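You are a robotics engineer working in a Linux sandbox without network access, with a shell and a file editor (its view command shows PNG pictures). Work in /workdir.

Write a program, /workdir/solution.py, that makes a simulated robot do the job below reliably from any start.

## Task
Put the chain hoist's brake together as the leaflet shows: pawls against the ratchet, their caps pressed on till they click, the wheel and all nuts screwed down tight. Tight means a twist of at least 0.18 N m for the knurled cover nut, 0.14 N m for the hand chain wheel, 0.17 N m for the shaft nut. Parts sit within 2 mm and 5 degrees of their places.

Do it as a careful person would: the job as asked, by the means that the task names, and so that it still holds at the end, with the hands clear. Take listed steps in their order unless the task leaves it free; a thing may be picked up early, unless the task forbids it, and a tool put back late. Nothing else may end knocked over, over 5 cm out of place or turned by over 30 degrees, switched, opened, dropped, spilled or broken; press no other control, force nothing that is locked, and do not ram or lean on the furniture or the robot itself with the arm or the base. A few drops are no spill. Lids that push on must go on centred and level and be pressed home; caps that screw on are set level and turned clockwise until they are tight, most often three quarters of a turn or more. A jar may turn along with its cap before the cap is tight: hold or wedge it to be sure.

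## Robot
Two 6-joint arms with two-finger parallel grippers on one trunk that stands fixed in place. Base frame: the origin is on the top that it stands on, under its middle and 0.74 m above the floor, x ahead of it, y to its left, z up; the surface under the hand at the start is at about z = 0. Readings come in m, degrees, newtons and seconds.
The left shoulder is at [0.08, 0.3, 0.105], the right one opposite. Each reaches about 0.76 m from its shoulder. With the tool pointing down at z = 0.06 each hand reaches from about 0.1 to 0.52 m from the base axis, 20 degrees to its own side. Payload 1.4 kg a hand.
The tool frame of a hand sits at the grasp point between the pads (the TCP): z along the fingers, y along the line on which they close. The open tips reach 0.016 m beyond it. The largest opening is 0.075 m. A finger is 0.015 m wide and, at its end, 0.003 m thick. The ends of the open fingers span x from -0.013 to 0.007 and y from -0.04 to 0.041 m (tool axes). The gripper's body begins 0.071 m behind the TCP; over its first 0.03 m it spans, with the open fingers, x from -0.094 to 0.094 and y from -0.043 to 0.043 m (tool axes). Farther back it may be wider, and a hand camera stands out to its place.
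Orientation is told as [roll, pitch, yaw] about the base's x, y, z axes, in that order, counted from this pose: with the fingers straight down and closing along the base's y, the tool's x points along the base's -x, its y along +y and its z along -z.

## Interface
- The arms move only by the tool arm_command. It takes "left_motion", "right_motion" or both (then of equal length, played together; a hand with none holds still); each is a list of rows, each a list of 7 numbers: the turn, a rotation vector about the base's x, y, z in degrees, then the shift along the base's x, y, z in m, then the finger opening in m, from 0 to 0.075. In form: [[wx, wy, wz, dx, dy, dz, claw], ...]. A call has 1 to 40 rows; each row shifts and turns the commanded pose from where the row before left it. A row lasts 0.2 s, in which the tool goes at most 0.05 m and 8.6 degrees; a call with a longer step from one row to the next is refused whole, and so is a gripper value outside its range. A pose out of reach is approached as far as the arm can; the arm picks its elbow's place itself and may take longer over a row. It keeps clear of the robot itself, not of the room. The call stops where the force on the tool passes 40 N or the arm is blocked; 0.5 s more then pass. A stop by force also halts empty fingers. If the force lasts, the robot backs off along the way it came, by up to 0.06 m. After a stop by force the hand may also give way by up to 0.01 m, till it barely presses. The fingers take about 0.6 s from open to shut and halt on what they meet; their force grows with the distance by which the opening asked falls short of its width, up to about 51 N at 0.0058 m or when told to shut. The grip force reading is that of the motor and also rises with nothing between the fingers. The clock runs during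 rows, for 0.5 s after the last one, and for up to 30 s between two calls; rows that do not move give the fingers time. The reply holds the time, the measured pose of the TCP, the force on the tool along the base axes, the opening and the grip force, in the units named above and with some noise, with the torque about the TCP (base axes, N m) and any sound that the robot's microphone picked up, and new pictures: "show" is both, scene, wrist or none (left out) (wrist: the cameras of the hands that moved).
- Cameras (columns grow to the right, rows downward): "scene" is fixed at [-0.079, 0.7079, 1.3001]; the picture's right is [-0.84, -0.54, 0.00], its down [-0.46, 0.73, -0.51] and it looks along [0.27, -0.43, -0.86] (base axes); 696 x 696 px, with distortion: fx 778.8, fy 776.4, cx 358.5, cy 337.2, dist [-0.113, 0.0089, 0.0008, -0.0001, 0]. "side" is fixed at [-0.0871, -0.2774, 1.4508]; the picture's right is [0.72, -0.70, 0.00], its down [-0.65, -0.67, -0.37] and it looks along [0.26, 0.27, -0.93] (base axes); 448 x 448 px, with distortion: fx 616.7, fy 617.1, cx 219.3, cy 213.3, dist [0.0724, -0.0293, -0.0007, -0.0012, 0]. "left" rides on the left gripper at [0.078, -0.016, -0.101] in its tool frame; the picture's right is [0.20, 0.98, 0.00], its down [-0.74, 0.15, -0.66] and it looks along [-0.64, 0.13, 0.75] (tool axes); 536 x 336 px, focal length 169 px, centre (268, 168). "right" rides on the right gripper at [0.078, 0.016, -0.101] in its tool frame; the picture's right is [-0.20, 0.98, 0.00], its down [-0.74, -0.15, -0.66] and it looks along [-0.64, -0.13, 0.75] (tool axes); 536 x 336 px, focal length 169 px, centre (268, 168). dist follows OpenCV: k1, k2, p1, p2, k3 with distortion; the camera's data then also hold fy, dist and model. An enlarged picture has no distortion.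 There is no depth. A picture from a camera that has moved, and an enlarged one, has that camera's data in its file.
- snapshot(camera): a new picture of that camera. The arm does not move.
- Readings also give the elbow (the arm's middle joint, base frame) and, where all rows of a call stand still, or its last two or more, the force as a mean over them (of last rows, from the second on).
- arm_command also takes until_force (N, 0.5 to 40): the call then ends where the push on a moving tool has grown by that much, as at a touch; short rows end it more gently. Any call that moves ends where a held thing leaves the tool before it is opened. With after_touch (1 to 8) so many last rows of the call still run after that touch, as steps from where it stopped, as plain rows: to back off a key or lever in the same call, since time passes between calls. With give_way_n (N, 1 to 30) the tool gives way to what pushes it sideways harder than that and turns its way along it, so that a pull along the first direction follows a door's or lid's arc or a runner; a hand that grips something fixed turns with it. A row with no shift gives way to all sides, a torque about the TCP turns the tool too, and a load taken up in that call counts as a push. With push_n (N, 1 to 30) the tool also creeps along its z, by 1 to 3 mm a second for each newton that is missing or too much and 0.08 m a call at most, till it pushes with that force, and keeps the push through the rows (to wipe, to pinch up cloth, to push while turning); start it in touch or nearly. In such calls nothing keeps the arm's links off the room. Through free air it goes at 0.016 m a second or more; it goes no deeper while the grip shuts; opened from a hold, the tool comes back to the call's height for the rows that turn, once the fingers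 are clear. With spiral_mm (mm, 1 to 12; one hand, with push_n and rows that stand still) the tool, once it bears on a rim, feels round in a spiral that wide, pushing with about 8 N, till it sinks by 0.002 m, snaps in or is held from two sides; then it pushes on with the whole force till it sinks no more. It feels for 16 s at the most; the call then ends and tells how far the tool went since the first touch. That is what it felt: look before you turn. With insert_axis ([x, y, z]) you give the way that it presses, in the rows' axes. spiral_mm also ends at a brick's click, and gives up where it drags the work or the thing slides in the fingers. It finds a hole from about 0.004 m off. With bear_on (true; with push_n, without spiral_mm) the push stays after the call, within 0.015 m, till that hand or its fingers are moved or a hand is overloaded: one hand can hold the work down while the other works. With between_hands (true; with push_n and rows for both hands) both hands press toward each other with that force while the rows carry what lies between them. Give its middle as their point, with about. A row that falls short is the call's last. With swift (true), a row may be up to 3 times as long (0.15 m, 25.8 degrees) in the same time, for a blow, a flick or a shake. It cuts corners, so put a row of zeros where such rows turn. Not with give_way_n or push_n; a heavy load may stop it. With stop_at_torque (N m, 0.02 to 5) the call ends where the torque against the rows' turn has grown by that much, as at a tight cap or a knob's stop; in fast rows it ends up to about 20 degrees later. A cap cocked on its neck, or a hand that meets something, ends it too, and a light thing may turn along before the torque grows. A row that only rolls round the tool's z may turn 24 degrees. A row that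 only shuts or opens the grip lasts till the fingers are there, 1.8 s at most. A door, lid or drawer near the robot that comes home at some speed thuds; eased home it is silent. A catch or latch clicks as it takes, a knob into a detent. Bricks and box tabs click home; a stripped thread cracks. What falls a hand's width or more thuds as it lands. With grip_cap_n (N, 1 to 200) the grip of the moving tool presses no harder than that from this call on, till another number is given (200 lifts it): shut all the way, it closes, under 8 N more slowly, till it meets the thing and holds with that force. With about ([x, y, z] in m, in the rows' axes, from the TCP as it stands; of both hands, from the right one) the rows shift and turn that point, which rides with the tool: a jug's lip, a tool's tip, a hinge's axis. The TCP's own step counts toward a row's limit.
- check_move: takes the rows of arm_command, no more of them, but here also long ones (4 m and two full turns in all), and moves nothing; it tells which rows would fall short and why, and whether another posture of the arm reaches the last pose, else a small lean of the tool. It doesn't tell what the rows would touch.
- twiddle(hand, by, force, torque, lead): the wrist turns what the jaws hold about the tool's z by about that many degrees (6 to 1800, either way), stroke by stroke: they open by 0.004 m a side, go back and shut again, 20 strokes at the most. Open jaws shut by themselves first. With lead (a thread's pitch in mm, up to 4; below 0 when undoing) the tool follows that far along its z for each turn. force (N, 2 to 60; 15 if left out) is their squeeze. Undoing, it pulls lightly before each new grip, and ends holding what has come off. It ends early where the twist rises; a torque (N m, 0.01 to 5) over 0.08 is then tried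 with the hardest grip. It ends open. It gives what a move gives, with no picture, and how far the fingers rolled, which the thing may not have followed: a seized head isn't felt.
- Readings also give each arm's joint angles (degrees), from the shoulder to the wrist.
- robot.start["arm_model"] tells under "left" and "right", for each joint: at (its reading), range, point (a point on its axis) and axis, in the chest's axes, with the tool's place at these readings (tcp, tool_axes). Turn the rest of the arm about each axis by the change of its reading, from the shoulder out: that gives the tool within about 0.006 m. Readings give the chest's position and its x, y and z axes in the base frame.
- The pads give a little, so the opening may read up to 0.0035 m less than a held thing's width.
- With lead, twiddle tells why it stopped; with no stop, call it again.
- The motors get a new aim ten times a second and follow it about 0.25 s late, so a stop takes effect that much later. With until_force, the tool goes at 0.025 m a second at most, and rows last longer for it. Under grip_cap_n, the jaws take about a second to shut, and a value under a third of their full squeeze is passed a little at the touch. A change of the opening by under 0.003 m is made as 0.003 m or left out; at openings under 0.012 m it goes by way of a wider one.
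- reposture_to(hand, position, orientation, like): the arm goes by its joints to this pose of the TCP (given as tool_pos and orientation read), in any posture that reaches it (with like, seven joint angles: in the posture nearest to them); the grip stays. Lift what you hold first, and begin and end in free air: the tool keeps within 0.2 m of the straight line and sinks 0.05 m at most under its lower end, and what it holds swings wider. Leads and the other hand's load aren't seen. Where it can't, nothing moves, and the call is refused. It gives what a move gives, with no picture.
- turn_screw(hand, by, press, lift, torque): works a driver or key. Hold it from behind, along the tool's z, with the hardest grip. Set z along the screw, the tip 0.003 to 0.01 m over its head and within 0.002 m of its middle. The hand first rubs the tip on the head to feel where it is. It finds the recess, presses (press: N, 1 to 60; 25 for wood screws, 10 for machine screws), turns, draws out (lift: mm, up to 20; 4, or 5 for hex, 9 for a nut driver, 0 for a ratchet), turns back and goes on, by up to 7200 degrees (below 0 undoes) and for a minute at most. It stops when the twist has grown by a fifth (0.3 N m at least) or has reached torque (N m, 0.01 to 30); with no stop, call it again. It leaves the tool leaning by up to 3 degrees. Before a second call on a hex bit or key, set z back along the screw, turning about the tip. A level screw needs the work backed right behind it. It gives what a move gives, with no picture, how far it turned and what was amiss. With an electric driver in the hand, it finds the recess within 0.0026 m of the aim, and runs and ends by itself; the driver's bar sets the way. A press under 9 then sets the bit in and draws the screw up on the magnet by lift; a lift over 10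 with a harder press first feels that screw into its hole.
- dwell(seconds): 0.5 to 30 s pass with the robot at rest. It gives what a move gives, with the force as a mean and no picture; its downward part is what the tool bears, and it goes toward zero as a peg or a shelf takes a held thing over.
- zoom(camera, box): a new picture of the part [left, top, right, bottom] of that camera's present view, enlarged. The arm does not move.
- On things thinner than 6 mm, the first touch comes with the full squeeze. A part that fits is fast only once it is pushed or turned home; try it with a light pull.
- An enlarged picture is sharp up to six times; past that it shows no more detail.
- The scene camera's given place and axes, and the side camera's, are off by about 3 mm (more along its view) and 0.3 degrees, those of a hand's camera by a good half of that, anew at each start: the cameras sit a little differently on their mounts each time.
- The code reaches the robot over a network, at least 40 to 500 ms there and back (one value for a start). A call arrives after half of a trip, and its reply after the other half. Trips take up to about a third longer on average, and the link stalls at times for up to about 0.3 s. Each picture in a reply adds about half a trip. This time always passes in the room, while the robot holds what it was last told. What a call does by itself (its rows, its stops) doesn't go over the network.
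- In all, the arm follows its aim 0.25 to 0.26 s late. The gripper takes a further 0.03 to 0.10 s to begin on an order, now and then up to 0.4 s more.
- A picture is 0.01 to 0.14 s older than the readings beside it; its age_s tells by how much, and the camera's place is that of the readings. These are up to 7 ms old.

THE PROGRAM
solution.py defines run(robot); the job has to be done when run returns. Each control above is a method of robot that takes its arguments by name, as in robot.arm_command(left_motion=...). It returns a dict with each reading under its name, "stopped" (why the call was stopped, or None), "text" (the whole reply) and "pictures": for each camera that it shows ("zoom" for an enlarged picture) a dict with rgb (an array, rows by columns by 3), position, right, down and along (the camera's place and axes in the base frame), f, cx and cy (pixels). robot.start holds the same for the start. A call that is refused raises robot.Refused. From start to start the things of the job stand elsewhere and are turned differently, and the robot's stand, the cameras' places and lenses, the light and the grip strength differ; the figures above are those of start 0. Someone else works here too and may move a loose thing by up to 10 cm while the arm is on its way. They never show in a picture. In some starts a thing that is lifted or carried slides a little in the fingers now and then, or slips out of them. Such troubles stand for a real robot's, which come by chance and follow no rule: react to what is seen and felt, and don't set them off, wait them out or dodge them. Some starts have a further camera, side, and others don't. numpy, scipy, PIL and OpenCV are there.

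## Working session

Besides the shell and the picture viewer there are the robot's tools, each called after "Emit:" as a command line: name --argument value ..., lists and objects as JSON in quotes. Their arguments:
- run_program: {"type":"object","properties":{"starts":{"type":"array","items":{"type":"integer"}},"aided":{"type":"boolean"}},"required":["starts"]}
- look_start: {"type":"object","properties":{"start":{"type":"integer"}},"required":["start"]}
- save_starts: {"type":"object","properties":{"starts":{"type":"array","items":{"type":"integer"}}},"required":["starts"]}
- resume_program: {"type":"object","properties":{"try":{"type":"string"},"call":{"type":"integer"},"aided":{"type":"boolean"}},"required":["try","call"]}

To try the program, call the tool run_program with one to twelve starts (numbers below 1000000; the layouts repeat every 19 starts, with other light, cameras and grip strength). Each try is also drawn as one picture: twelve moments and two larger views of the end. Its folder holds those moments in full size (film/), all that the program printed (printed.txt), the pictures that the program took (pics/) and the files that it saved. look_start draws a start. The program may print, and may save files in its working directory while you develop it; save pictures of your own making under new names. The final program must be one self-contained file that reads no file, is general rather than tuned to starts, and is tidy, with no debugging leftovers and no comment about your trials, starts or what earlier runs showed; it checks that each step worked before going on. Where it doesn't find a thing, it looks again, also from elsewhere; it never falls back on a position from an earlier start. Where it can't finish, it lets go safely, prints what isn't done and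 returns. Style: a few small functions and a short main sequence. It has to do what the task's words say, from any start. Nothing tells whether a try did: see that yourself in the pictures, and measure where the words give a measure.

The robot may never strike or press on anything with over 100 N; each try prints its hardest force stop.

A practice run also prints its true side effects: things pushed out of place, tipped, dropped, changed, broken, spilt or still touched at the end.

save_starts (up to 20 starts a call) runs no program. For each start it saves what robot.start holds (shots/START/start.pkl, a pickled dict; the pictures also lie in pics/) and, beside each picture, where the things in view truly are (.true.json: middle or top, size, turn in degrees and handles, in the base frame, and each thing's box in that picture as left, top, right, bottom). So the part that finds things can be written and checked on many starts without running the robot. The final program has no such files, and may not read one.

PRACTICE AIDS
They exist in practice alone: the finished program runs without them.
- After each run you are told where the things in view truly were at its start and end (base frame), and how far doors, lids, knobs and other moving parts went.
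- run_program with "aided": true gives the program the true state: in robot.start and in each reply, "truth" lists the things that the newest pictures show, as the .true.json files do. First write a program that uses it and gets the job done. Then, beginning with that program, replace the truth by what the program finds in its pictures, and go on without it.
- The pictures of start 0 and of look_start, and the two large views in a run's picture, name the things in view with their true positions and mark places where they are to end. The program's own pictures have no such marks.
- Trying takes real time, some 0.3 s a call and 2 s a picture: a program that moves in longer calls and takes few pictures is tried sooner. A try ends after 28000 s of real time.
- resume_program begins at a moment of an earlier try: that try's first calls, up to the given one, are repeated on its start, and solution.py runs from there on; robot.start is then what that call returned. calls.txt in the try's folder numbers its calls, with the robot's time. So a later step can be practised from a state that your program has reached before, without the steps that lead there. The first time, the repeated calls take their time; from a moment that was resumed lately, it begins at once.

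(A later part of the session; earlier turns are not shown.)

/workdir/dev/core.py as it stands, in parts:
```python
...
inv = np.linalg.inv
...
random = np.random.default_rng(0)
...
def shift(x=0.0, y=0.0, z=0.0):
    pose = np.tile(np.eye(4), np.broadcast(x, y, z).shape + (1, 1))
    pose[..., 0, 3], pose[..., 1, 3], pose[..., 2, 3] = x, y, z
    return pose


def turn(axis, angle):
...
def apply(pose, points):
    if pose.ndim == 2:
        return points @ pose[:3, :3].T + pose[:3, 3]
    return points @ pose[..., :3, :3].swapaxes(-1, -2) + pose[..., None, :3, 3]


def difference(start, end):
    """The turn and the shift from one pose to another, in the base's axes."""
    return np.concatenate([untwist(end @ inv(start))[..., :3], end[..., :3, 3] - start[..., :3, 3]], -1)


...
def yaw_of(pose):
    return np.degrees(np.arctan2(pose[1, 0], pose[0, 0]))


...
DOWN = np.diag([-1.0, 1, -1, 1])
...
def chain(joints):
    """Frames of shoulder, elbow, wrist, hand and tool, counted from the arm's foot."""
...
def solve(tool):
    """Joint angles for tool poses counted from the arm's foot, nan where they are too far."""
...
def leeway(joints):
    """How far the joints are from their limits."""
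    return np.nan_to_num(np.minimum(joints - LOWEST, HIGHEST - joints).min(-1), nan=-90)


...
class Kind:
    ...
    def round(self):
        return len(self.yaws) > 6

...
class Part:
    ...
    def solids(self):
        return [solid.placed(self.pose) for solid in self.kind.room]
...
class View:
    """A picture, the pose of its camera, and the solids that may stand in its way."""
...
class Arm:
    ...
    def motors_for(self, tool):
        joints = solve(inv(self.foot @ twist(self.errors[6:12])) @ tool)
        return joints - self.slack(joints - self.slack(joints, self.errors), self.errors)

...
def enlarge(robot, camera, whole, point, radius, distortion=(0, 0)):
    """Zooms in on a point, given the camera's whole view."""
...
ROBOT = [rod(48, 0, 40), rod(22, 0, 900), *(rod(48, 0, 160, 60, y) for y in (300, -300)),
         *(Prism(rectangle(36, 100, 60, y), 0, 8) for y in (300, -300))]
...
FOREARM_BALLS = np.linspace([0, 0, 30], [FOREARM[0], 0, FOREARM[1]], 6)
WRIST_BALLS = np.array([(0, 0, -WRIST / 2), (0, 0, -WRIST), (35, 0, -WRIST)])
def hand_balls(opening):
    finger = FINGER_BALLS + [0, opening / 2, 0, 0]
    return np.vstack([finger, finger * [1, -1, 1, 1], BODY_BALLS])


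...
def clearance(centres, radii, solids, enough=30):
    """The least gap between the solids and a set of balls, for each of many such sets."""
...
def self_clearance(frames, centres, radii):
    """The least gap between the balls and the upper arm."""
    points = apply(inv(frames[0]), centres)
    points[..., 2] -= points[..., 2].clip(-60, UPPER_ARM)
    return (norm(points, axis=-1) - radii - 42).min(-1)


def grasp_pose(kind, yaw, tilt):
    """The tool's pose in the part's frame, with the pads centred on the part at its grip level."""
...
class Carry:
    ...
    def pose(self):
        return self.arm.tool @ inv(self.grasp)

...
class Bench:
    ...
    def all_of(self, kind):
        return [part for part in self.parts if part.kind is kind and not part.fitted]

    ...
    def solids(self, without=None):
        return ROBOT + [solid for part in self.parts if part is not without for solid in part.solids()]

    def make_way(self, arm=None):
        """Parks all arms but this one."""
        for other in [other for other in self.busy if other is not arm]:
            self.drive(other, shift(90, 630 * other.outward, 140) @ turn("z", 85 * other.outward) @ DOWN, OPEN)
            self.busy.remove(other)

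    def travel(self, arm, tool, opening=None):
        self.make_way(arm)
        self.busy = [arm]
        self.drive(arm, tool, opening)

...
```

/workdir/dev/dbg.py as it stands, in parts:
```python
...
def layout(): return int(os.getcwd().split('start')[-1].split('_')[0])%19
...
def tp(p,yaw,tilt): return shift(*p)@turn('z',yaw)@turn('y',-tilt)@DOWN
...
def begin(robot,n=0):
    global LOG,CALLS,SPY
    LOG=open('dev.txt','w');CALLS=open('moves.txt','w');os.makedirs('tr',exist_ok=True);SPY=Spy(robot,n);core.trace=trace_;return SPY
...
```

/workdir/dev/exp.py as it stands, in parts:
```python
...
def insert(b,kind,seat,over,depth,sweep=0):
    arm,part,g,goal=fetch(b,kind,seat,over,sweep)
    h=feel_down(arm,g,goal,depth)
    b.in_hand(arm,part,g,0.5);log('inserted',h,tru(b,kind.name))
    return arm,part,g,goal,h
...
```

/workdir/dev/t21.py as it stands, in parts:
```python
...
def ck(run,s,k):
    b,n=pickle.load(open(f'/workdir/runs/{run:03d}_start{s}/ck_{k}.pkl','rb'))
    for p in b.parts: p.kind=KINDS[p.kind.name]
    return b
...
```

```bash
cd /workdir && grep -h " found " runs/031_start1/dev.txt | awk '{printf "%s:%s %s %s %s; ", $1,$4,$(NF-2),$(NF-1),$NF}'; echo; tail -12 runs/031_start18/dev.txt | cut -c1-200 | grep -v TROUBLE; grep -c . runs/031_start18/calls.txt; tail -22 runs/031_start18/calls.txt | cut -c1-120 | head -8
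cat > dev/t22.py <<'EOF'
from t21 import *
for s,k in ((7,10),(2,11),(18,5)):
    b=ck(31,s,k);st=STEPS[k+1];p=b.all_of(st.kind)[0];kind=p.kind
    print('==',s,kind.name,p.pose[:2,3],yaw_of(p.pose),[(q.kind.name,q.pose[:2,3].round()) for q in b.parts if q is not p and norm(q.pose[:2,3]-p.pose[:2,3])<170])
    for a in b.arms:
      if norm(a.foot[:2,3]-p.pose[:2,3])>650: continue
      for yaw in kind.yaws:
        for t in (-20,-10,0,5,15,25,35,40,50):
            T=p.pose@grasp_pose(kind,yaw,t if t>0 else 5)@turn('y',0 if t>0 else (5-t)*-1);q=a.motors_for(T);q2=a.motors_for(shift(z=30)@T)
            if min(leeway(q),leeway(q2))>-8:
                B=hand_balls(min(75,kind.width+12));c=apply(T,B[:,:3])
                print(a.side,yaw,t,q.round(),'lee',leeway(q).round(),leeway(q2).round(),'gap',clearance(c[None],B[:,3],b.solids(p))[0].round(),'robot',clearance(c[None],B[:,3],ROBOT)[0].round(),'self',self_clearance(chain(q),apply(inv(a.foot),c),B[:,3]).round())
EOF
cd dev && OMP_NUM_THREADS=1 python3 t22.py | head -70
```

```text
4:0.45 hoist scene 0.45; 5:0.61 leaflet scene 0.61; 6:0.61 rest scene 0.61; 17:0.61 guard scene 0.61; 18:0.47 wheel scene 0.47; 19:0.23 wheel scene 0.23; 20:0.11 wheel scene 0.11; 21:0.12 wheel scene 0.17; 22:0.12 wheel scene 0.12; 23:0.65 pawl scene 0.65; 24:0.27 pawl scene 0.27; 25:0.2 pawl scene 0.2; 26:0.29 pawl scene 0.29; 27:0.21 pawl scene 0.21; 28:0.25 pawl scene 0.25; 29:0.59 cap scene 0.59; 30:0.54 cap scene 0.54; 31:0.0 cap scene 0.0; 32:0.23 cap scene 0.24; 33:0.2 cap scene 0.39; 34:0.1 cap scene 0.33; 35:0.3 nut scene 0.3; 36:0.79 nut scene 0.79; 37:0.8 nut scene 0.8; 38:0.85 nut scene 0.85; 40:0.59 wheel side 0.59; 41:0.85 pawl side 0.85; 42:0.66 cap side 0.66; 
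288 385.4 exact left 0.56 [-0.    0.02 -0.02 -0.16  0.03 -0.06] [360.53 201.94 119.41]
289 385.4 sight left 0.73 [-3.94  4.83 -0.41  0.06 -0.09  0.31] [394.15 168.64  93.31]
289 385.4 SEAT 0.73 [-4.15  4.66  4.56  0.06 -0.08  0.31]
290 385.4 DONE pawl [([0.393, 0.183, 0.097], 45.0, 7, [0.09, 0.103])]
323
302 401.6 s snapshot
303 401.9 s zoom
304 404.1 s check_move
305 404.4 s check_move
306 404.6 s snapshot
307 405.0 s zoom
308 406.8 s check_move
309 407.0 s check_move
== 7 shaft nut [ 156.59 -303.87] -113.62646673472982 []
left 30 35 [-82.  59.  41.  40.  -2.   1.] lee 39.0 29.0 gap 1.0 robot 1.0 self 222.0
left 30 40 [-82.  52.  57.  26.  -2.   1.] lee 55.0 49.0 gap 1.0 robot 1.0 self 232.0
left 30 50 [-82.  44.  77.   4.  -2.   1.] lee 58.0 58.0 gap 1.0 robot 1.0 self 244.0
right 30 -20 [  23.  -31.  152.   70.  -29. -113.] lee 5.0 5.0 gap 1.0 robot 1.0 self -32.0
right 30 -10 [  8. -37. 153.  66. -20. -95.] lee 22.0 14.0 gap 1.0 robot 1.0 self -39.0
right 30 0 [ -7. -37. 153.  63. -10. -80.] lee 22.0 17.0 gap 1.0 robot 1.0 self -37.0
right 30 5 [-15. -35. 153.  62.  -5. -73.] lee 22.0 18.0 gap 1.0 robot 1.0 self -32.0
right 30 15 [  1. -38. 153.  65. -15. -88.] lee 22.0 15.0 gap 1.0 robot 1.0 self -39.0
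right 30 25 [  17.  -34.  153.   69.  -25. -106.] lee 12.0 11.0 gap 1.0 robot 1.0 self -36.0
right 30 35 [  31.  -26.  151.   73.  -31. -123.] lee -5.0 -5.0 gap 1.0 robot 1.0 self -26.0
right 90 -20 [ 14. -63. 161.  59. -18. -38.] lee 14.0 21.0 gap -29.0 robot -29.0 self -45.0
right 90 -10 [  3. -50. 158.  56.  -9. -29.] lee 17.0 24.0 gap -29.0 robot -29.0 self -30.0
right 90 0 [ -3. -37. 153.  56.  -4. -24.] lee 22.0 24.0 gap -41.0 robot -41.0 self -30.0
right 90 5 [ -5. -31. 151.  57.  -2. -22.] lee 24.0 23.0 gap -45.0 robot -45.0 self -37.0
right 90 15 [ -0. -44. 156.  56.  -6. -26.] lee 19.0 24.0 gap -34.0 robot -34.0 self -26.0
right 90 25 [  9. -57. 159.  58. -13. -34.] lee 16.0 22.0 gap -29.0 robot -29.0 self -41.0
right 90 35 [ 25. -68. 162.  63. -26. -47.] lee 13.0 20.0 gap -29.0 robot -29.0 self -54.0
right 90 40 [ 39. -70. 163.  67. -34. -60.] lee 12.0 16.0 gap -35.0 robot -35.0 self -51.0
right 90 50 [  73.  -57.  165.   81.  -49. -104.] lee 7.0 0.0 gap -49.0 robot -49.0 self -47.0
right 150 -20 [-22. -55. 160.  61.  25.  51.] lee 15.0 21.0 gap -19.0 robot -19.0 self -43.0
right 150 -10 [ -7. -48. 157.  58.  13.  38.] lee 18.0 23.0 gap -8.0 robot -8.0 self -35.0
right 150 0 [  3. -37. 153.  57.   5.  29.] lee 22.0 23.0 gap -12.0 robot -12.0 self -28.0
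right 150 5 [  6. -31. 151.  57.   2.  26.] lee 24.0 22.0 gap -16.0 robot -16.0 self -21.0
right 150 15 [ -2. -43. 155.  58.   9.  34.] lee 20.0 23.0 gap -6.0 robot -6.0 self -34.0
right 150 25 [-15. -53. 158.  60.  19.  45.] lee 17.0 21.0 gap -16.0 robot -16.0 self -41.0
right 150 35 [-35. -57. 160.  65.  32.  64.] lee 15.0 16.0 gap -27.0 robot -27.0 self -48.0
right 150 40 [-47. -54. 161.  69.  39.  77.] lee 14.0 12.0 gap -30.0 robot -30.0 self -46.0
right 150 50 [-70. -40. 162.  77.  46. 110.] lee 8.0 2.0 gap -34.0 robot -34.0 self -39.0
right 210 -20 [-23. -26. 150.  73.  25. 119.] lee -1.0 -1.0 gap 1.0 robot 1.0 self -20.0
right 210 -10 [-10. -34. 152.  69.  19. 103.] lee 15.0 11.0 gap 1.0 robot 1.0 self -32.0
right 210 0 [  6. -37. 153.  66.  10.  87.] lee 22.0 14.0 gap 1.0 robot 1.0 self -37.0
right 210 5 [ 14. -37. 154.  65.   5.  79.] lee 21.0 15.0 gap 1.0 robot 1.0 self -37.0
right 210 15 [ -3. -36. 153.  68.  15.  96.] lee 20.0 12.0 gap 1.0 robot 1.0 self -35.0
right 210 25 [-18. -29. 151.  72.  22. 113.] lee 5.0 5.0 gap 1.0 robot 1.0 self -25.0
== 2 wheel guard [585.07 -59.18] 106.27079934423148 [('knurled cover nut', array([ 464., -118.]))]
left 180 50 [-29.  66.  37.  37. -32. -41.] lee 35.0 24.0 gap 10.0 robot 30.0 self 220.0
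== 18 pawl [112.39 197.3 ] -113.24426730690774 [('pawl cap', array([74., 75.]))]
left 43 -20 [-63. -66. 161.  53.  -5.  -9.] lee 14.0 21.0 gap -49.0 robot -49.0 self -46.0
left 43 -10 [-65. -50. 157.  51.  -3.  -7.] lee 18.0 25.0 gap -60.0 robot -60.0 self -44.0
left 43 0 [-66. -36. 152.  52.  -2.  -6.] lee 23.0 29.0 gap -61.0 robot -61.0 self -56.0
left 43 5 [-67. -30. 150.  53.  -2.  -6.] lee 25.0 27.0 gap -52.0 robot -52.0 self -58.0
left 43 15 [-66. -44. 155.  52.  -3.  -7.] lee 20.0 27.0 gap -66.0 robot -66.0 self -45.0
left 43 25 [-64. -59. 159.  53.  -4.  -8.] lee 16.0 23.0 gap -52.0 robot -52.0 self -44.0
left 43 35 [-60. -76. 163.  56.  -7. -10.] lee 12.0 16.0 gap -49.0 robot -49.0 self -47.0
left 43 40 [-57. -85. 164.  60. -10. -13.] lee 3.0 8.0 gap -49.0 robot -49.0 self -47.0
left 43 50 [-14. -95. 165.  74. -41. -46.] lee -7.0 0.0 gap -49.0 robot -49.0 self -51.0
left 30 -20 [-54. -64. 161.  54. -15. -28.] lee 14.0 21.0 gap -32.0 robot -32.0 self -42.0
left 30 -10 [-63. -50. 157.  52.  -8. -22.] lee 18.0 25.0 gap -39.0 robot -39.0 self -25.0
left 30 0 [-67. -36. 152.  52.  -4. -18.] lee 23.0 28.0 gap -42.0 robot -42.0 self -37.0
left 30 5 [-69. -30. 150.  53.  -3. -17.] lee 25.0 27.0 gap -40.0 robot -40.0 self -39.0
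left 30 15 [-65. -43. 155.  52.  -6. -20.] lee 20.0 27.0 gap -41.0 robot -41.0 self -30.0
left 30 25 [-58. -57. 159.  53. -12. -25.] lee 16.0 23.0 gap -34.0 robot -34.0 self -32.0
left 30 35 [-45. -71. 162.  58. -22. -35.] lee 13.0 20.0 gap -26.0 robot -26.0 self -49.0
left 30 40 [-33. -76. 163.  62. -31. -44.] lee 12.0 16.0 gap -28.0 robot -28.0 self -48.0
left 30 50 [  6. -66. 165.  78. -51. -92.] lee 10.0 5.0 gap -42.0 robot -42.0 self -55.0
left 17 -20 [-48. -58. 160.  55. -23. -47.] lee 15.0 22.0 gap -7.0 robot -7.0 self -36.0
left 17 -10 [-61. -48. 156.  53. -13. -36.] lee 19.0 26.0 gap -13.0 robot -13.0 self -24.0
left 17 0 [-69. -36. 152.  53.  -6. -29.] lee 23.0 27.0 gap -18.0 robot -18.0 self -13.0
left 17 5 [-72. -30. 150.  53.  -4. -27.] lee 25.0 27.0 gap -19.0 robot -19.0 self -16.0
left 17 15 [-65. -43. 154.  53.  -9. -33.] lee 21.0 27.0 gap -15.0 robot -15.0 self -19.0
left 17 25 [-54. -54. 158.  55. -18. -42.] lee 17.0 24.0 gap -8.0 robot -8.0 self -31.0
left 17 35 [-36. -62. 161.  60. -31. -57.] lee 14.0 21.0 gap -9.0 robot -9.0 self -41.0
left 17 40 [-24. -62. 162.  64. -39. -70.] lee 13.0 19.0 gap -15.0 robot -15.0 self -38.0
left 17 50 [   4.  -48.  163.   75.  -50. -108.] lee 10.0 5.0 gap -23.0 robot -23.0 self -45.0
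right 223 -20 [81. 37. 81. 34. 16. 19.] lee 54.0 48.0 gap -1.0 robot -1.0 self 227.0
right 223 -10 [82. 45. 64. 52. 11. 20.] lee 36.0 30.0 gap -2.0 robot -2.0 self 206.0
right 223 0 [84. 59. 38. 73.  6. 19.] lee 15.0 4.0 gap -16.0 robot -16.0 self 141.0
right 223 15 [83. 50. 54. 61.  9. 20.] lee 27.0 20.0 gap -7.0 robot -7.0 self 178.0
right 223 25 [81. 40. 74. 43. 14. 20.] lee 45.0 39.0 gap 0.0 robot 0.0 self 221.0
```

```bash
cd /workdir/runs && for s in 0 2 3 5 7 8 13 16 18; do echo "== $s"; grep -E "swung|SEAT|DONE|TROUBLE|pressed|REGRIP" 031_start$s/dev.txt | awk '/swung/{p=1} /DONE hand|TROUBLE.*(grip|where)/{if(p&&c++>0)exit} p' | grep -v "DONE hand" | sed -E 's/\[0\.[0-9]+, -?0\.[0-9]+, 0\.(097|004|006)\], //g; s/, \[0\.[0-9]+, 0\.[0-9]+\]\)/)/g; s/ +/ /g' | cut -d' ' -f1,3- | cut -c1-135 | head -19; done
```

```text
== 0
337 swung [-1.41 -2.56 4.7 -0.33 0.82 -2.63]
342 SEAT 0.76 [-3.84 5.79 -1.71 0.02 -0.08 0.07]
343 TROUBLE the pawl does not sit right pawl [(-79.0, 0), (84.0, 7)]
355 REGRIP pawl left 4.9 tilt 20
370 swung [-2.72 3.38 4.85 0.14 0.29 0.84]
375 SEAT 0.67 [-2.88 5.61 4.96 -0.28 -0.51 1.17]
376 DONE pawl [(91.0, 6)]
393 TROUBLE the pawl is not in the hand pawl [(-95.0, 0), (91.0, 6)]
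447 swung [-0.38 -0.88 5.4 -0.06 1.09 -0.9 ]
452 SEAT 0.78 [-3.18 5.64 6.31 -0.13 0.21 0.21]
453 DONE pawl [(-88.0, 7), (91.0, 6)]
502 pressed [-0.69 -0.54 -2.16] heard: snap [-7.0, -6.2, 32.0] right w 0.0 None
505 SEAT 0.78 [-0.14 0.43 -0.19 0.02 0.1 0.38]
506 DONE pawl cap [([0.407, 0.05, 0.107], -61.0, 0), (-88.0, 7), (90.0, 2)]
558 pressed [-29.23 -34.01 -19.66] [-4.6, 4.0, 8.2] left w 0.0 stopped in row 4 (left hand): the force on the tool passed its limit a
571 pressed [-28.67 -34.67 -20.08] [-6.4, 5.9, 11.8] left w 0.0 stopped in row 5 (left hand): the force on the tool passed its limit a
584 pressed [-29.97 -33.14 -19.04] [-6.4, 6.2, 16.5] left w 0.0 None
586 TROUBLE the pawl cap does not click pawl cap [([0.407, 0.05, 0.107], -61.0, 0), ([0.313, 0.05, 0.109], -148.0, 2)]
882 TROUBLE there is no way to grip the pawl cap pawl cap [([0.407, 0.05, 0.107], -61.0, 0), ([0.313, 0.05, 0.109], -148.0, 2)]
== 2
325 swung [-0.08 0.03 4.72 0.12 -0.26 0.02]
330 SEAT 0.74 [-4.25 3.4 11.34 -0.06 -0.31 0.76]
331 TROUBLE the pawl does not sit right pawl [(-124.0, 0), (98.0, 6)]
342 REGRIP pawl left 3.3 tilt 20
359 swung [-4.47 2.73 5.1 0.13 -0.04 0.72]
364 SEAT 0.72 [-3.51 4.91 5.54 -0.22 -0.28 0.82]
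365 DONE pawl [(91.0, 6)]
421 swung [ 1.31 -1.55 5.02 -0.44 0.38 -2.5 ]
426 SEAT 0.84 [-2.61 3.37 11.92 0.2 -0.16 0.16]
427 TROUBLE the pawl does not sit right pawl [(-82.0, 4), (91.0, 6)]
438 REGRIP pawl left 3.6 tilt 30
453 swung [-2.74 2.61 5.05 1.1 0.88 -0.69]
458 SEAT 0.83 [-1.97 3.11 5.52 -0.03 0.05 0.17]
459 DONE pawl [(-88.0, 4), (91.0, 6)]
493 pressed [-1.27 0.92 1.66] heard: snap [-8.2, 4.4, 31.1] left w 0.0 None
496 SEAT 0.78 [ 0.34 0.32 -0.46 -0.09 -0.1 0.31]
497 DONE pawl cap [([0.407, 0.15, 0.107], -173.0, 0), (-88.0, 4), (92.0, 2)]
536 pressed [ 0.2 -26.09 -23.34] [-9.9, 5.9, 36.2] left w 0.0 None
546 pressed [-1.13 1.74 3.77] heard: snap [-10.0, 6.2, 30.1] left w 0.0 None
== 3
295 swung [-0.22 0.16 5.01 0.5 0.27 0.07]
300 SEAT 0.72 [-3.98 5.02 10.49 -0.63 -0.58 1.44]
301 TROUBLE the pawl does not sit right pawl [(96.0, 7), (-80.0, 0)]
312 REGRIP pawl left 3.0 tilt 20
328 swung [-1.38 -2.58 5.32 0.66 1.11 1.7 ]
333 SEAT 0.57 [ 1.39 -1.24 3.67 -0.32 -0.31 0.56]
334 DONE pawl [(89.0, 7)]
378 swung [ 0.43 0.72 4.8 -1.21 -0.83 -1.34]
383 SEAT 0.76 [-3.38 5.73 5.56 -0.01 -0.27 0.38]
384 DONE pawl [(89.0, 7), (-89.0, 7)]
420 pressed [-0.61 2.01 -1.44] heard: thud [-9.0, 5.4, 37.2] left w 0.0 None
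429 pressed [-0.48 2.17 -1.26] heard: thud [-8.1, 5.7, 36.4] left w 0.0 None
438 pressed [-0.93 1.77 -1.55] heard: thud [-9.1, 6.5, 37.2] left w 0.0 None
440 TROUBLE the pawl cap does not click pawl cap [(60.0, 0), ([-0.057, -0.148, 0.007], 9.0, 86, [-0.003, 0.018])]
515 pressed [ 0.65 -0.06 2.48] heard: snap [-7.7, 4.7, 31.6] left w 0.0 None
518 SEAT 0.70 [ 0.09 -0.48 -0.53 0.02 -0.08 0.44]
519 DONE pawl cap [([0.357, 0.1, 0.107], -159.0, 0), (89.0, 2), (-89.0, 7)]
523 TROUBLE the pawl cap is not where it was pawl cap [([0.357, 0.1, 0.107], -159.0, 0), ([-0.057, -0.148, 0.007], 9.0, 86, [-0.003, 0.
== 5
324 swung [ 0.47 0.57 4.71 -0.98 -0.62 1.37]
329 SEAT 0.65 [-5.89 4.16 3.28 -0.31 -0.11 0.86]
330 DONE pawl [(90.0, 7)]
367 swung [ 0.59 -0.22 5.31 0.75 -0.33 -0.78]
372 SEAT 0.78 [-4.61 5.22 1.62 0.12 -0.18 0.08]
373 TROUBLE the pawl does not sit right pawl [(-92.0, 7), (90.0, 7)]
384 REGRIP pawl left 3.3 tilt 30
397 swung [-3.01 2.93 5.22 0.95 1.4 0.46]
402 SEAT 0.77 [-3.71 5.65 1.1 -0.07 0.17 0.36]
403 TROUBLE the pawl does not sit right pawl [(-93.0, 7), (90.0, 7)]
414 REGRIP pawl left 5.4 tilt 40
429 swung [0.3 0.69 5.25 1.16 0.27 0.01]
434 SEAT 0.65 [-1.95 3.81 5.8 0.01 0.13 0.48]
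435 DONE pawl [(-94.0, 6), (90.0, 7)]
474 pressed [-1.51 -1.18 -0.95] [-9.0, 10.7, 34.8] left w 0.0 None
484 pressed [-0.5 -1.26 -0.77] heard: snap [-8.7, 8.2, 31.6] left w 0.0 None
487 SEAT 0.71 [ 0.46 0.12 -1.39 -0.79 -0.47 0.5 ]
488 DONE pawl cap [([0.407, 0.05, 0.107], 12.0, 0), (-94.0, 6), (90.0, 2)]
529 pressed [0.57 1.52 1.65] heard: snap [-8.6, 10.3, 29.1] left w 0.0 None
== 7
343 swung [ 0.6 -3.08 4.84 0.14 0.62 -0.77]
348 SEAT 0.73 [-3.48 5.27 3.19 0.04 0.01 0.46]
349 DONE pawl [(89.0, 7)]
384 swung [-0.12 1.29 5.06 0.69 0.01 -0.66]
389 SEAT 0.77 [-3.64 5.1 4.01 -0.01 0.1 0.11]
390 DONE pawl [(-90.0, 7), (89.0, 7)]
429 pressed [-1.28 0.29 1.92] heard: snap [-7.9, -3.0, 33.0] right w 0.0 None
432 SEAT 0.70 [ 0.13 0.36 0.2 -0.03 0.04 0.55]
433 DONE pawl cap [([0.407, -0.15, 0.107], -10.0, 0), (-90.0, 7), (89.0, 0)]
437 TROUBLE the pawl cap is not where it was pawl cap [(-98.0, 0), ([0.407, -0.15, 0.107], -10.0, 0)]
486 pressed [-0.42 -0.8 4.08] heard: snap [-7.1, -3.5, 29.6] right w 0.0 None
489 SEAT 0.70 [-0.12 0.34 -0.6 -0.16 -0. 0.46]
490 DONE pawl cap [([0.313, -0.15, 0.107], -93.0, 0), ([0.407, -0.15, 0.107], -10.0, 0), (-90.0, 2), (89.0, 0)]
571 SEAT 0.65 [-0.03 -0.18 0.63 -0.03 0.2 -0.2 ]
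== 8
365 swung [-0.56 0.11 4.84 0.27 -0.16 0.43]
370 SEAT 0.76 [-5.23 4.46 3.56 0.33 -0.38 0.65]
371 DONE pawl [(89.0, 7)]
407 swung [ 1.44 -0.68 4.73 1.82 -0.19 -3.13]
412 SEAT 0.82 [ 0.34 0.67 8.24 0.03 -0.04 -0.18]
413 TROUBLE the pawl does not sit right pawl [(89.0, 7), (-86.0, 0)]
424 REGRIP pawl left 3.8 tilt 35
441 swung [ 0.87 -0.08 4.71 0.9 -0.3 -0.18]
446 SEAT 0.80 [-3.9 5.35 3.28 -0.03 0.09 0.32]
447 DONE pawl [(89.0, 7), (-91.0, 7)]
491 pressed [-1.15 0.1 0.9 ] heard: snap [-8.3, -6.0, 31.6] right w 0.0 None
494 SEAT 0.77 [ 0.1 0.41 -0.46 0.08 0.14 0.28]
495 DONE pawl cap [([0.407, -0.1, 0.107], 22.0, 0), (89.0, 1), (-91.0, 7)]
535 pressed [-1.08 -1.75 3.63] heard: snap [-7.1, -5.6, 28.9] right w 0.0 None
538 SEAT 0.70 [-0.37 0.38 0.29 -0.14 0.07 0.19]
539 DONE pawl cap [([0.313, -0.1, 0.107], 30.0, 0), ([0.407, -0.1, 0.107], 22.0, 0), (89.0, 1), (-90.0, 2)]
659 SEAT 0.67 [ 0.12 -0.13 0.14 0.01 0.47 -0.11]
696 SEAT 0.80 [ 0.14 0.11 -0.65 0.18 0.07 -0.52]
697 DONE check washer [([0.36, -0.1, 0.146], -110.0, 0)]
== 13
325 swung [-1.04 0.35 5.3 -1.71 -0.54 -0.33]
330 SEAT 0.59 [-0.27 1.29 5.47 -0.14 -0.05 0.39]
331 DONE pawl [(93.0, 7)]
344 TROUBLE the left arm does not get to where it is sent pawl [(93.0, 7), (-61.0, 0)]
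== 16
352 swung [-0.36 -0.52 4.92 1.44 0.64 -0.92]
357 SEAT 0.71 [-3.81 5.6 2.48 0.07 -0.08 0.52]
358 TROUBLE the pawl does not sit right pawl [(89.0, 7), (-88.0, 0)]
370 REGRIP pawl left 4.8 tilt 20
387 swung [-0.67 0.85 5.38 1.3 1.39 1.35]
392 SEAT 0.69 [-3.97 5.92 12.02 -0.27 -0.26 0.95]
393 TROUBLE the pawl does not sit right pawl [(98.0, 7), (-88.0, 0)]
404 REGRIP pawl left 8.1 tilt 40
407 TROUBLE the pawl is not where it was pawl [(98.0, 7), (-88.0, 0)]
418 REGRIP pawl left 7.0 tilt 25
433 TROUBLE the pawl lies askew in the hand pawl [(98.0, 7), (-88.0, 0)]
444 REGRIP pawl left 3.9 tilt 20
461 swung [-3.68 2.64 5.04 -0.54 -0.05 1.23]
466 SEAT 0.70 [-2.65 7.11 5.12 -0.33 -0. 0.85]
467 DONE pawl [(92.0, 7)]
== 18
284 swung [-0.43 -0.31 4.98 0.28 0.34 -0.32]
289 SEAT 0.73 [-4.15 4.66 4.56 0.06 -0.08 0.31]
290 DONE pawl [(45.0, 7)]
294 TROUBLE there is no way to grip the pawl pawl [(45.0, 7), (-113.0, 0)]
```

```bash
cd /workdir/runs && f(){ awk -v a=$2 -v b=$3 '$1!="#"{n=$1} n>=a&&n<=b' 031_start$1/moves.txt | grep -v "gauge\|exact\|^# creep" | sed -E 's/ M \[[^]]*\]//; s/, /,/g; s/ +/ /g' | cut -d' ' -f1,3- | cut -c1-190; }; f 0 545 558; echo; f 2 530 536; echo; f 3 404 420
```

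```text
545 l 5 [1.4,0.8,1.3,-2.5,-3.8,-16.3] 0.0 {} -> [314.0,53.0,131.0] F [2.3,-1.1,1.2] w 13.6 51.2 
# [-0.08 -0.04 -0.09 -0.74 -1.65 10.09] left w 13.6 None
547 l 2 [0.0,0.0,0.0,-0.0,-0.0,-3.6] 0.0 {} -> [312.8,53.7,127.2] F [1.9,0.2,0.9] w 13.6 51.1 
548 l 3 [0.0,0.0,0.0,-0.0,-0.0,-4.2] 0.0 {} -> [313.6,53.9,123.5] F [1.2,0.2,2.5] w 13.6 50.4 
549 l 2 [0.0,0.0,0.0,-0.0,-0.0,-2.4] 0.0 {} -> [313.3,53.8,121.4] F [0.3,-0.1,5.7] w 13.6 51.2 
550 l 1 [-0.1,0.0,0.1,-0.2,0.3,-0.3] 0.0 {} -> [313.3,53.8,121.4] F [1.3,-0.3,5.8] w 13.6 50.2 
551 l 1 [0.0,0.0,0.0,0.0,0.0,0.0] 20.9 {} -> [313.2,53.6,121.7] F [0.3,-0.1,0.6] w 20.7 0.1 
552 l 3 [-0.0,-0.0,-0.0,0.3,0.2,40.0] 20.9 {} -> [313.4,53.3,159.1] F [-1.0,1.3,-1.9] w 20.7 0.0 
553 l 1 [0.0,0.0,0.0,0.0,0.0,0.0] 0.0 {} -> [313.5,53.4,159.6] F [1.9,-0.4,-0.6] w 0.0 39.7 
554 l 2 [-0.4,-0.2,-0.5,1.9,-0.1,-12.9] 0.0 {} -> [314.0,54.8,146.9] F [2.1,-1.8,2.3] w 0.0 39.3 
555 l 3 [0.5,0.3,0.5,-0.9,-1.4,-11.0] 0.0 {} -> [313.9,52.5,136.3] F [2.1,-0.2,2.5] w 0.0 39.6 
556 l 3 [-0.0,-0.0,-0.1,0.3,-0.1,-4.8] 0.0 {} -> [314.8,52.4,131.2] F [-2.4,1.7,-1.6] w 0.0 40.3 
557 l 15 [0.0,0.0,0.0,0.0,0.0,0.0] 0.0 {'push_n': 30,'insert_axis': [0,0,-1]} -> [336.1,25.8,89.3] F [-9.1,8.5,34.1] w 0.0 39.8 
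558 l 7 [0.0,0.0,0.0,-0.0,-0.0,-3.0] 0.0 {} -> [340.6,19.5,99.1] F [-4.6,4.0,8.2] w 0.0 1.2 stops so far: 1,the hardest at 44 N stopped in row 4 (left hand): the force on the tool passed its
# [-29.23 -34.01 -19.66] [-4.6,4.0,8.2] left w 0.0 stopped in row 4 (left hand): the force on the tool passed its limit a

530 l 3 [0.1,-0.3,0.3,0.3,-0.1,40.2] 20.9 {} -> [316.3,149.7,164.6] F [-1.6,1.7,-2.0] w 20.6 0.1 
531 l 1 [0.0,0.0,0.0,0.0,0.0,0.0] 0.0 {} -> [315.9,148.8,164.7] F [2.0,0.0,0.9] w 0.0 38.2 
532 l 2 [-0.2,0.8,-1.0,2.3,0.8,-20.8] 0.0 {} -> [317.1,151.3,144.4] F [0.1,-0.4,0.9] w 0.0 38.7 
533 l 2 [-0.1,-0.6,0.5,-1.0,-0.8,-5.5] 0.0 {} -> [316.5,149.5,138.3] F [2.8,-1.6,1.0] w 0.0 39.1 
534 l 3 [-0.0,0.1,-0.1,0.0,0.1,-5.1] 0.0 {} -> [316.7,149.6,134.4] F [1.0,-0.6,1.9] w 0.0 38.9 
535 l 15 [0.0,0.0,0.0,0.0,0.0,0.0] 0.0 {'push_n': 30,'insert_axis': [0,0,-1]} -> [334.6,133.8,97.4] F [-9.3,5.4,29.6] w 0.0 37.9 
536 l 6 [-0.0,-0.0,-0.0,-0.0,-0.0,-3.0] 0.0 {} -> [334.5,133.6,96.6] F [-9.9,5.9,36.2] w 0.0 38.3 
# [ 0.2 -26.09 -23.34] [-9.9,5.9,36.2] left w 0.0 None

405 l 17 [2.4,2.7,40.9,362.2,282.6,80.5] 0.0 {} -> [35.4,-171.3,43.4] F [-0.3,-3.9,1.2] w 13.4 57.5 
406 l 40 [0.0,-0.0,0.0,1.1,0.6,71.0] 0.0 {} -> [36.4,-171.6,116.8] F [0.3,5.0,-1.8] w 13.4 57.5 
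407 l 7 [-0.0,-0.0,0.0,0.2,0.1,12.4] 0.0 {} -> [36.0,-171.6,130.2] F [0.7,0.7,0.0] w 13.4 57.1 
408 l 1 [-0.4,0.1,0.1,-0.2,-1.0,3.6] 0.0 {} -> [35.9,-172.0,133.1] F [0.7,7.7,-3.5] w 13.4 56.8 
409 l 1 [0.0,0.0,0.0,0.0,0.0,0.0] 20.9 {} -> [36.5,-172.0,133.9] F [-0.3,-0.3,0.3] w 20.5 0.0 heard: thud
410 l 3 [-0.1,0.0,0.0,0.5,-0.2,43.3] 20.9 {} -> [35.9,-172.6,177.0] F [0.3,7.4,-4.3] w 20.5 0.1 
411 l 1 [0.0,0.0,0.0,0.0,0.0,0.0] 0.0 {} -> [35.3,-172.8,177.7] F [0.5,4.4,-2.1] w 0.0 43.6 
412 l 36 [0.3,-4.6,33.7,322.2,273.6,-32.1] 0.0 {} -> [356.3,101.5,144.1] F [3.2,-3.1,1.8] w 0.0 43.8 
413 l 2 [-0.0,-0.6,0.4,-1.2,-1.2,-5.0] 0.0 {} -> [355.1,100.0,139.3] F [4.8,-0.9,1.9] w 0.0 44.2 
414 l 1 [0.1,0.4,-0.7,3.6,2.0,1.4] 0.0 {} -> [359.6,101.6,140.9] F [-0.8,-0.2,0.4] w 0.0 43.6 
415 l 2 [-0.0,-1.0,0.7,-1.9,-1.9,-3.2] 0.0 {} -> [356.4,99.8,137.2] F [3.3,-2.2,1.8] w 0.0 43.8 
416 l 1 [0.0,1.3,-0.9,3.1,2.8,1.2] 0.0 {} -> [361.3,102.3,138.7] F [-3.1,1.9,-2.8] w 0.0 44.1 
417 l 1 [-0.0,-1.4,0.9,-2.6,-2.7,-1.4] 0.0 {} -> [357.4,99.8,136.6] F [3.4,-1.5,0.9] w 0.0 43.9 
418 l 3 [-0.0,0.0,-0.1,0.0,0.1,-4.9] 0.0 {} -> [357.8,99.6,132.7] F [3.2,-1.3,1.3] w 0.0 43.4 
419 l 15 [0.0,0.0,0.0,0.0,0.0,0.0] 0.0 {'push_n': 30,'insert_axis': [0,0,-1]} -> [355.6,101.5,117.7] F [-7.9,4.7,32.6] w 0.0 43.5 
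420 l 6 [-0.0,-0.0,-0.0,-0.0,-0.0,-3.0] 0.0 {} -> [355.5,101.5,117.2] F [-9.0,5.4,37.2] w 0.0 44.2 
# [-0.61 2.01 -1.44] heard: thud [-9.0,5.4,37.2] left w 0.0 None
```

```bash
cd /workdir/runs && f(){ awk -v a=$2 -v b=$3 '$1!="#"{n=$1} n>=a&&n<=b' 031_start$1/moves.txt | grep -v "exact\|^# creep" | sed -E 's/ M \[[^]]*\]//; s/, /,/g; s/ +/ /g' | cut -d' ' -f1,3- | cut -c1-$4; }; f 3 385 404 230; echo; f 13 332 344 130 | tail -14; echo; f 5 562 600 150 | tail -22
```

```text
385 r 32 [0.0,56.9,-192.4,-171.7,-702.4,-7.0] 75.0 {} -> [100.0,-615.1,143.5] F [-1.1,5.2,-2.3] w 75.0 0.0 
# pawl cap left 3.9 tilt 25
393 l 37 [3.2,-28.6,-152.5,-101.2,-803.7,-67.7] 44.9 {} -> [-8.6,-177.4,81.4] F [1.6,7.6,-2.3] w 45.0 0.1 
# left 0.71 [ 0.11 0.07 -0.04 4.18 -1.87 -1.18] [ -3.99 -183.93 -1.18]
395 l 1 [-0.1,0.1,0.2,2.8,-1.9,-31.7] 26.9 {} -> [-5.6,-178.7,49.7] F [-1.3,-2.3,1.5] w 27.0 0.0 
396 l 1 [-0.3,0.4,-0.4,2.6,-0.6,3.9] 26.9 {} -> [-3.2,-179.0,50.7] F [-1.2,-4.8,0.3] w 27.0 0.0 
397 l 4 [0.3,-0.4,0.4,-2.7,0.5,-11.9] 26.9 {} -> [-6.9,-179.7,41.5] F [0.0,2.4,1.2] w 27.0 0.0 
# left 0.77 [ 0.11 0.04 -0.02 -1.85 -1.08 -0.39] [ -6.18 -184.72 -0.39]
399 l 1 [-0.2,0.4,-0.5,0.7,-1.1,11.4] 26.9 {} -> [-6.1,-181.2,49.6] F [-0.7,-2.2,-1.5] w 27.0 0.0 
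400 l 4 [0.3,-0.4,0.4,-2.7,0.5,-11.9] 26.9 {} -> [-8.8,-180.4,41.3] F [0.6,-0.1,1.2] w 27.0 0.0 
401 l 4 [0.1,-0.0,-0.0,-0.4,0.1,-14.3] 26.9 {} -> [-9.0,-179.9,26.2] F [-0.3,-2.0,1.4] w 27.0 0.1 
402 l 1 [0.0,0.0,0.0,0.0,0.0,0.0] 0.0 {} -> [-8.8,-180.2,25.8] F [0.0,-1.5,2.0] w 13.4 57.2 
# left w 13.4 None
403 l 3 [0.0,-0.0,0.0,0.5,0.3,30.0] 0.0 {} -> [-7.9,-180.1,53.0] F [0.7,3.4,-2.3] w 13.4 56.6 
# left 0.75 [ 0.69 0.73 0. 0.18 -0.03 0.01] [ -6.18 -184.17 25.55]

333 l 14 [-1.3,10.5,30.7,-298.6,-154.1,-82.8] 47.6 {} -> [51.0,-168.0,80.5] F [1.2,5.4,-0.9] w 47.2 0.1 
# left 0.71 [0.03 0.11 0.09 3.41 1.58 0.36] [ 77.14 -157.16 0.36]
335 l 1 [0.3,0.3,0.3,3.8,-0.8,-31.7] 29.6 {} -> [51.2,-166.9,76.1] F [0.2,1.3,0.6] w 29.2 0.1 
336 l 1 [-0.2,0.5,-0.3,2.3,-0.0,3.5] 29.6 {} -> [54.7,-167.4,77.1] F [-0.6,-1.7,-0.9] w 29.2 0.0 
337 l 3 [0.2,-0.5,0.3,-2.4,-0.1,-11.5] 29.6 {} -> [53.4,-167.3,72.7] F [1.2,0.1,1.1] w 29.2 0.1 
338 l 1 [-0.4,0.9,-0.5,4.8,-0.7,-9.4] 29.6 {} -> [53.4,-167.3,72.7] F [0.2,0.5,1.3] w 29.2 0.1 
339 l 4 [0.3,-0.7,0.5,-3.8,-0.1,-13.6] 29.6 {} -> [53.4,-167.2,72.6] F [-0.3,-0.2,1.1] w 29.2 0.2 
340 l 1 [-0.5,1.2,-0.6,6.2,-0.8,-6.9] 29.6 {} -> [53.4,-167.2,72.6] F [-0.6,0.0,1.7] w 29.2 0.0 
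341 l 5 [0.4,-1.0,0.7,-5.2,-0.1,-15.6] 29.6 {} -> [53.4,-167.2,72.5] F [0.9,-0.1,0.9] w 29.2 0.0 
342 l 1 [-0.6,1.5,-0.9,7.6,-0.9,-4.6] 29.6 {} -> [53.4,-167.2,72.5] F [0.1,-0.3,1.2] w 29.2 0.1 
343 l 5 [0.5,-1.3,0.9,-6.6,-0.1,-17.7] 29.6 {} -> [53.4,-167.2,72.4] F [0.4,0.8,0.3] w 29.2 0.1 
# the left arm does not get to where it is sent pawl [([0.348,0.007,0.097],93.0,7,[0.09,0.103]),([0.086,-0.156,0.004],-61.0,0,[0.0

580 l 1 [0.2,1.2,-0.5,2.0,1.6,3.7] 0.0 {} -> [357.3,44.0,215.1] F [-2.5,3.0,-5.4] w 30.0 54.9 
581 l 1 [-0.6,-1.6,0.4,-2.1,-1.6,-1.7] 0.0 {} -> [353.7,41.9,212.1] F [3.6,-5.8,0.2] w 30.0 54.8 
# left 0.46 [-0.12 0.11 0.35 1.64 -0.51 -0.51] [364.2 47.84 119.49]
583 l 1 [0.3,0.8,-0.2,2.4,1.1,4.0] 0.0 {} -> [357.1,42.6,217.2] F [-2.8,4.3,-5.9] w 30.0 54.6 
584 l 2 [-0.4,-1.0,0.2,-1.4,-1.1,-4.0] 0.0 {} -> [354.2,42.1,211.2] F [3.2,-3.9,-0.4] w 30.0 54.7 
# left 0.47 [-0.05 0.03 0.42 -0.44 0.74 -0.89] [362.12 49.1 119.11]
586 l 1 [0.2,0.9,-0.3,1.0,1.7,4.0] 0.0 {} -> [356.9,44.1,217.0] F [-1.1,1.5,-5.3] w 30.0 54.9 
587 l 2 [-0.4,-1.0,0.2,-1.4,-1.1,-4.0] 0.0 {} -> [354.1,43.6,212.0] F [3.3,-3.7,-1.3] w 30.0 55.0 
# left 0.47 [ 0.02 -0.07 0.41 0.01 0.27 0.07] [362.58 48.62 120.07]
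# [-0.02 0.06 0.23 0.51 0.26 56.24] left w 30.0 None
589 l 2 [0.0,0.0,-0.0,-0.0,-0.1,-3.3] 0.0 {} -> [354.0,43.7,207.8] F [-0.7,1.3,-4.6] w 30.0 54.9 
590 l 3 [0.0,0.0,-0.0,-0.0,-0.1,-4.2] 0.0 {} -> [354.0,43.5,204.5] F [3.1,-5.8,0.5] w 29.6 55.1 
591 l 2 [0.0,0.0,-0.0,-0.0,-0.1,-3.3] 0.0 {} -> [354.2,43.2,201.1] F [3.1,-3.8,-1.2] w 29.6 54.5 
592 l 2 [0.0,0.0,-0.0,-0.0,-0.1,-3.4] 0.0 {} -> [354.0,43.2,197.1] F [2.3,-4.0,0.1] w 29.6 55.2 
593 l 3 [0.0,0.0,-0.0,-0.0,-0.1,-3.9] 0.0 {} -> [354.2,43.2,193.1] F [3.2,-5.0,-0.6] w 29.6 55.1 
594 l 3 [0.0,0.0,-0.0,-0.0,-0.1,-4.0] 0.0 {} -> [353.8,42.7,189.6] F [3.1,-4.4,-1.0] w 29.6 55.3 
595 l 2 [-0.0,0.0,-0.0,-0.0,-0.1,-3.5] 0.0 {} -> [354.0,43.4,186.2] F [2.2,-4.7,-1.2] w 29.6 54.5 
596 l 2 [-0.0,0.0,-0.0,-0.0,-0.1,-3.4] 0.0 {} -> [353.8,42.9,183.2] F [2.6,-3.9,-1.3] w 29.6 55.1 
597 l 2 [-0.0,0.0,-0.0,-0.0,-0.1,-3.0] 0.0 {} -> [354.0,43.0,179.8] F [2.3,-3.7,-1.2] w 29.6 55.6 
598 l 2 [-0.0,0.0,-0.0,-0.0,-0.1,-3.4] 0.0 {} -> [354.2,43.1,176.4] F [4.6,-6.0,-1.1] w 29.6 55.3 
599 l 2 [-0.0,0.0,-0.0,-0.0,-0.1,-3.4] 0.0 {} -> [354.0,42.6,174.1] F [3.4,-6.7,1.0] w 29.6 55.3 
600 l 2 [-0.0,0.0,-0.0,-0.0,-0.0,-2.4] 0.0 {} -> [354.6,43.3,173.6] F [1.6,-6.3,5.2] w 29.6 54.9 
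```

```bash
cd /workdir && cat > solution.py <<'EOF'
import sys; sys.path.insert(0,'/workdir/dev')
from dbg import *
import dbg,core
def run(robot):
    b=Bench(begin(robot));k=layout();g=np.random.default_rng(k);arm=b.arms[k%2];b.make_way(arm);out=[]
    b.travel(arm,tp((280,100*arm.outward,120),-45*arm.outward,25),40)
    other=b.arms[1-k%2];n=0
    while len(out)<420:
        mode=len(out)%3
        if mode==0: p=g.uniform((-60,-260,0),(260,140,160))     # trunk
        elif mode==1: p=g.uniform((20,-480,0),(300,-120,160))   # other base
        else: p=g.uniform((60,80,0),(300,420,120))              # own base
        p[1]*=arm.outward
        rad=np.degrees(np.arctan2(p[1]-300*arm.outward,p[0]-60))
        T=shift(*p)@turn('z',rad+g.uniform(-110,110))@turn('x',g.choice([0,0,-12,12]))@turn('y',-g.uniform(0,45))@DOWN
        q=solve(inv(arm.foot)@T)
        if leeway(q)<3: continue
        B=hand_balls(40);c=apply(T,B[:,:3]);fr=[arm.foot@f for f in chain(q)]
        links=np.concatenate([apply(fr[1],FOREARM_BALLS),apply(fr[2],WRIST_BALLS)])
        gap=min(clearance(c[None],B[:,3],ROBOT[:4]+[arm.neighbour],90)[0],clearance(links[None],35,ROBOT[:4],90)[0],self_clearance(chain(q),apply(inv(arm.foot),c),B[:,3])+15)
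        if not -25<gap<65: continue
        step=difference(arm.command,T)/6
        r=robot.check_move(**{arm.side+'_motion':[[*step[:3],*step[3:]/1000,0.04]]*6})
        out.append((arm.side,T,q,other.motors,r['text']))
    pickle.dump(out,open('cm.pkl','wb'))
    b.make_way()
    pics=robot.start['pictures'];p=pics['scene']
    for y in (300,-300,0): cv2.imwrite(f'base{y}.png',enlarge(robot,'scene',View(p),np.array([50,y,100.]),170,p['dist'])['rgb'][...,::-1])
EOF
```

```text
(no output)
```

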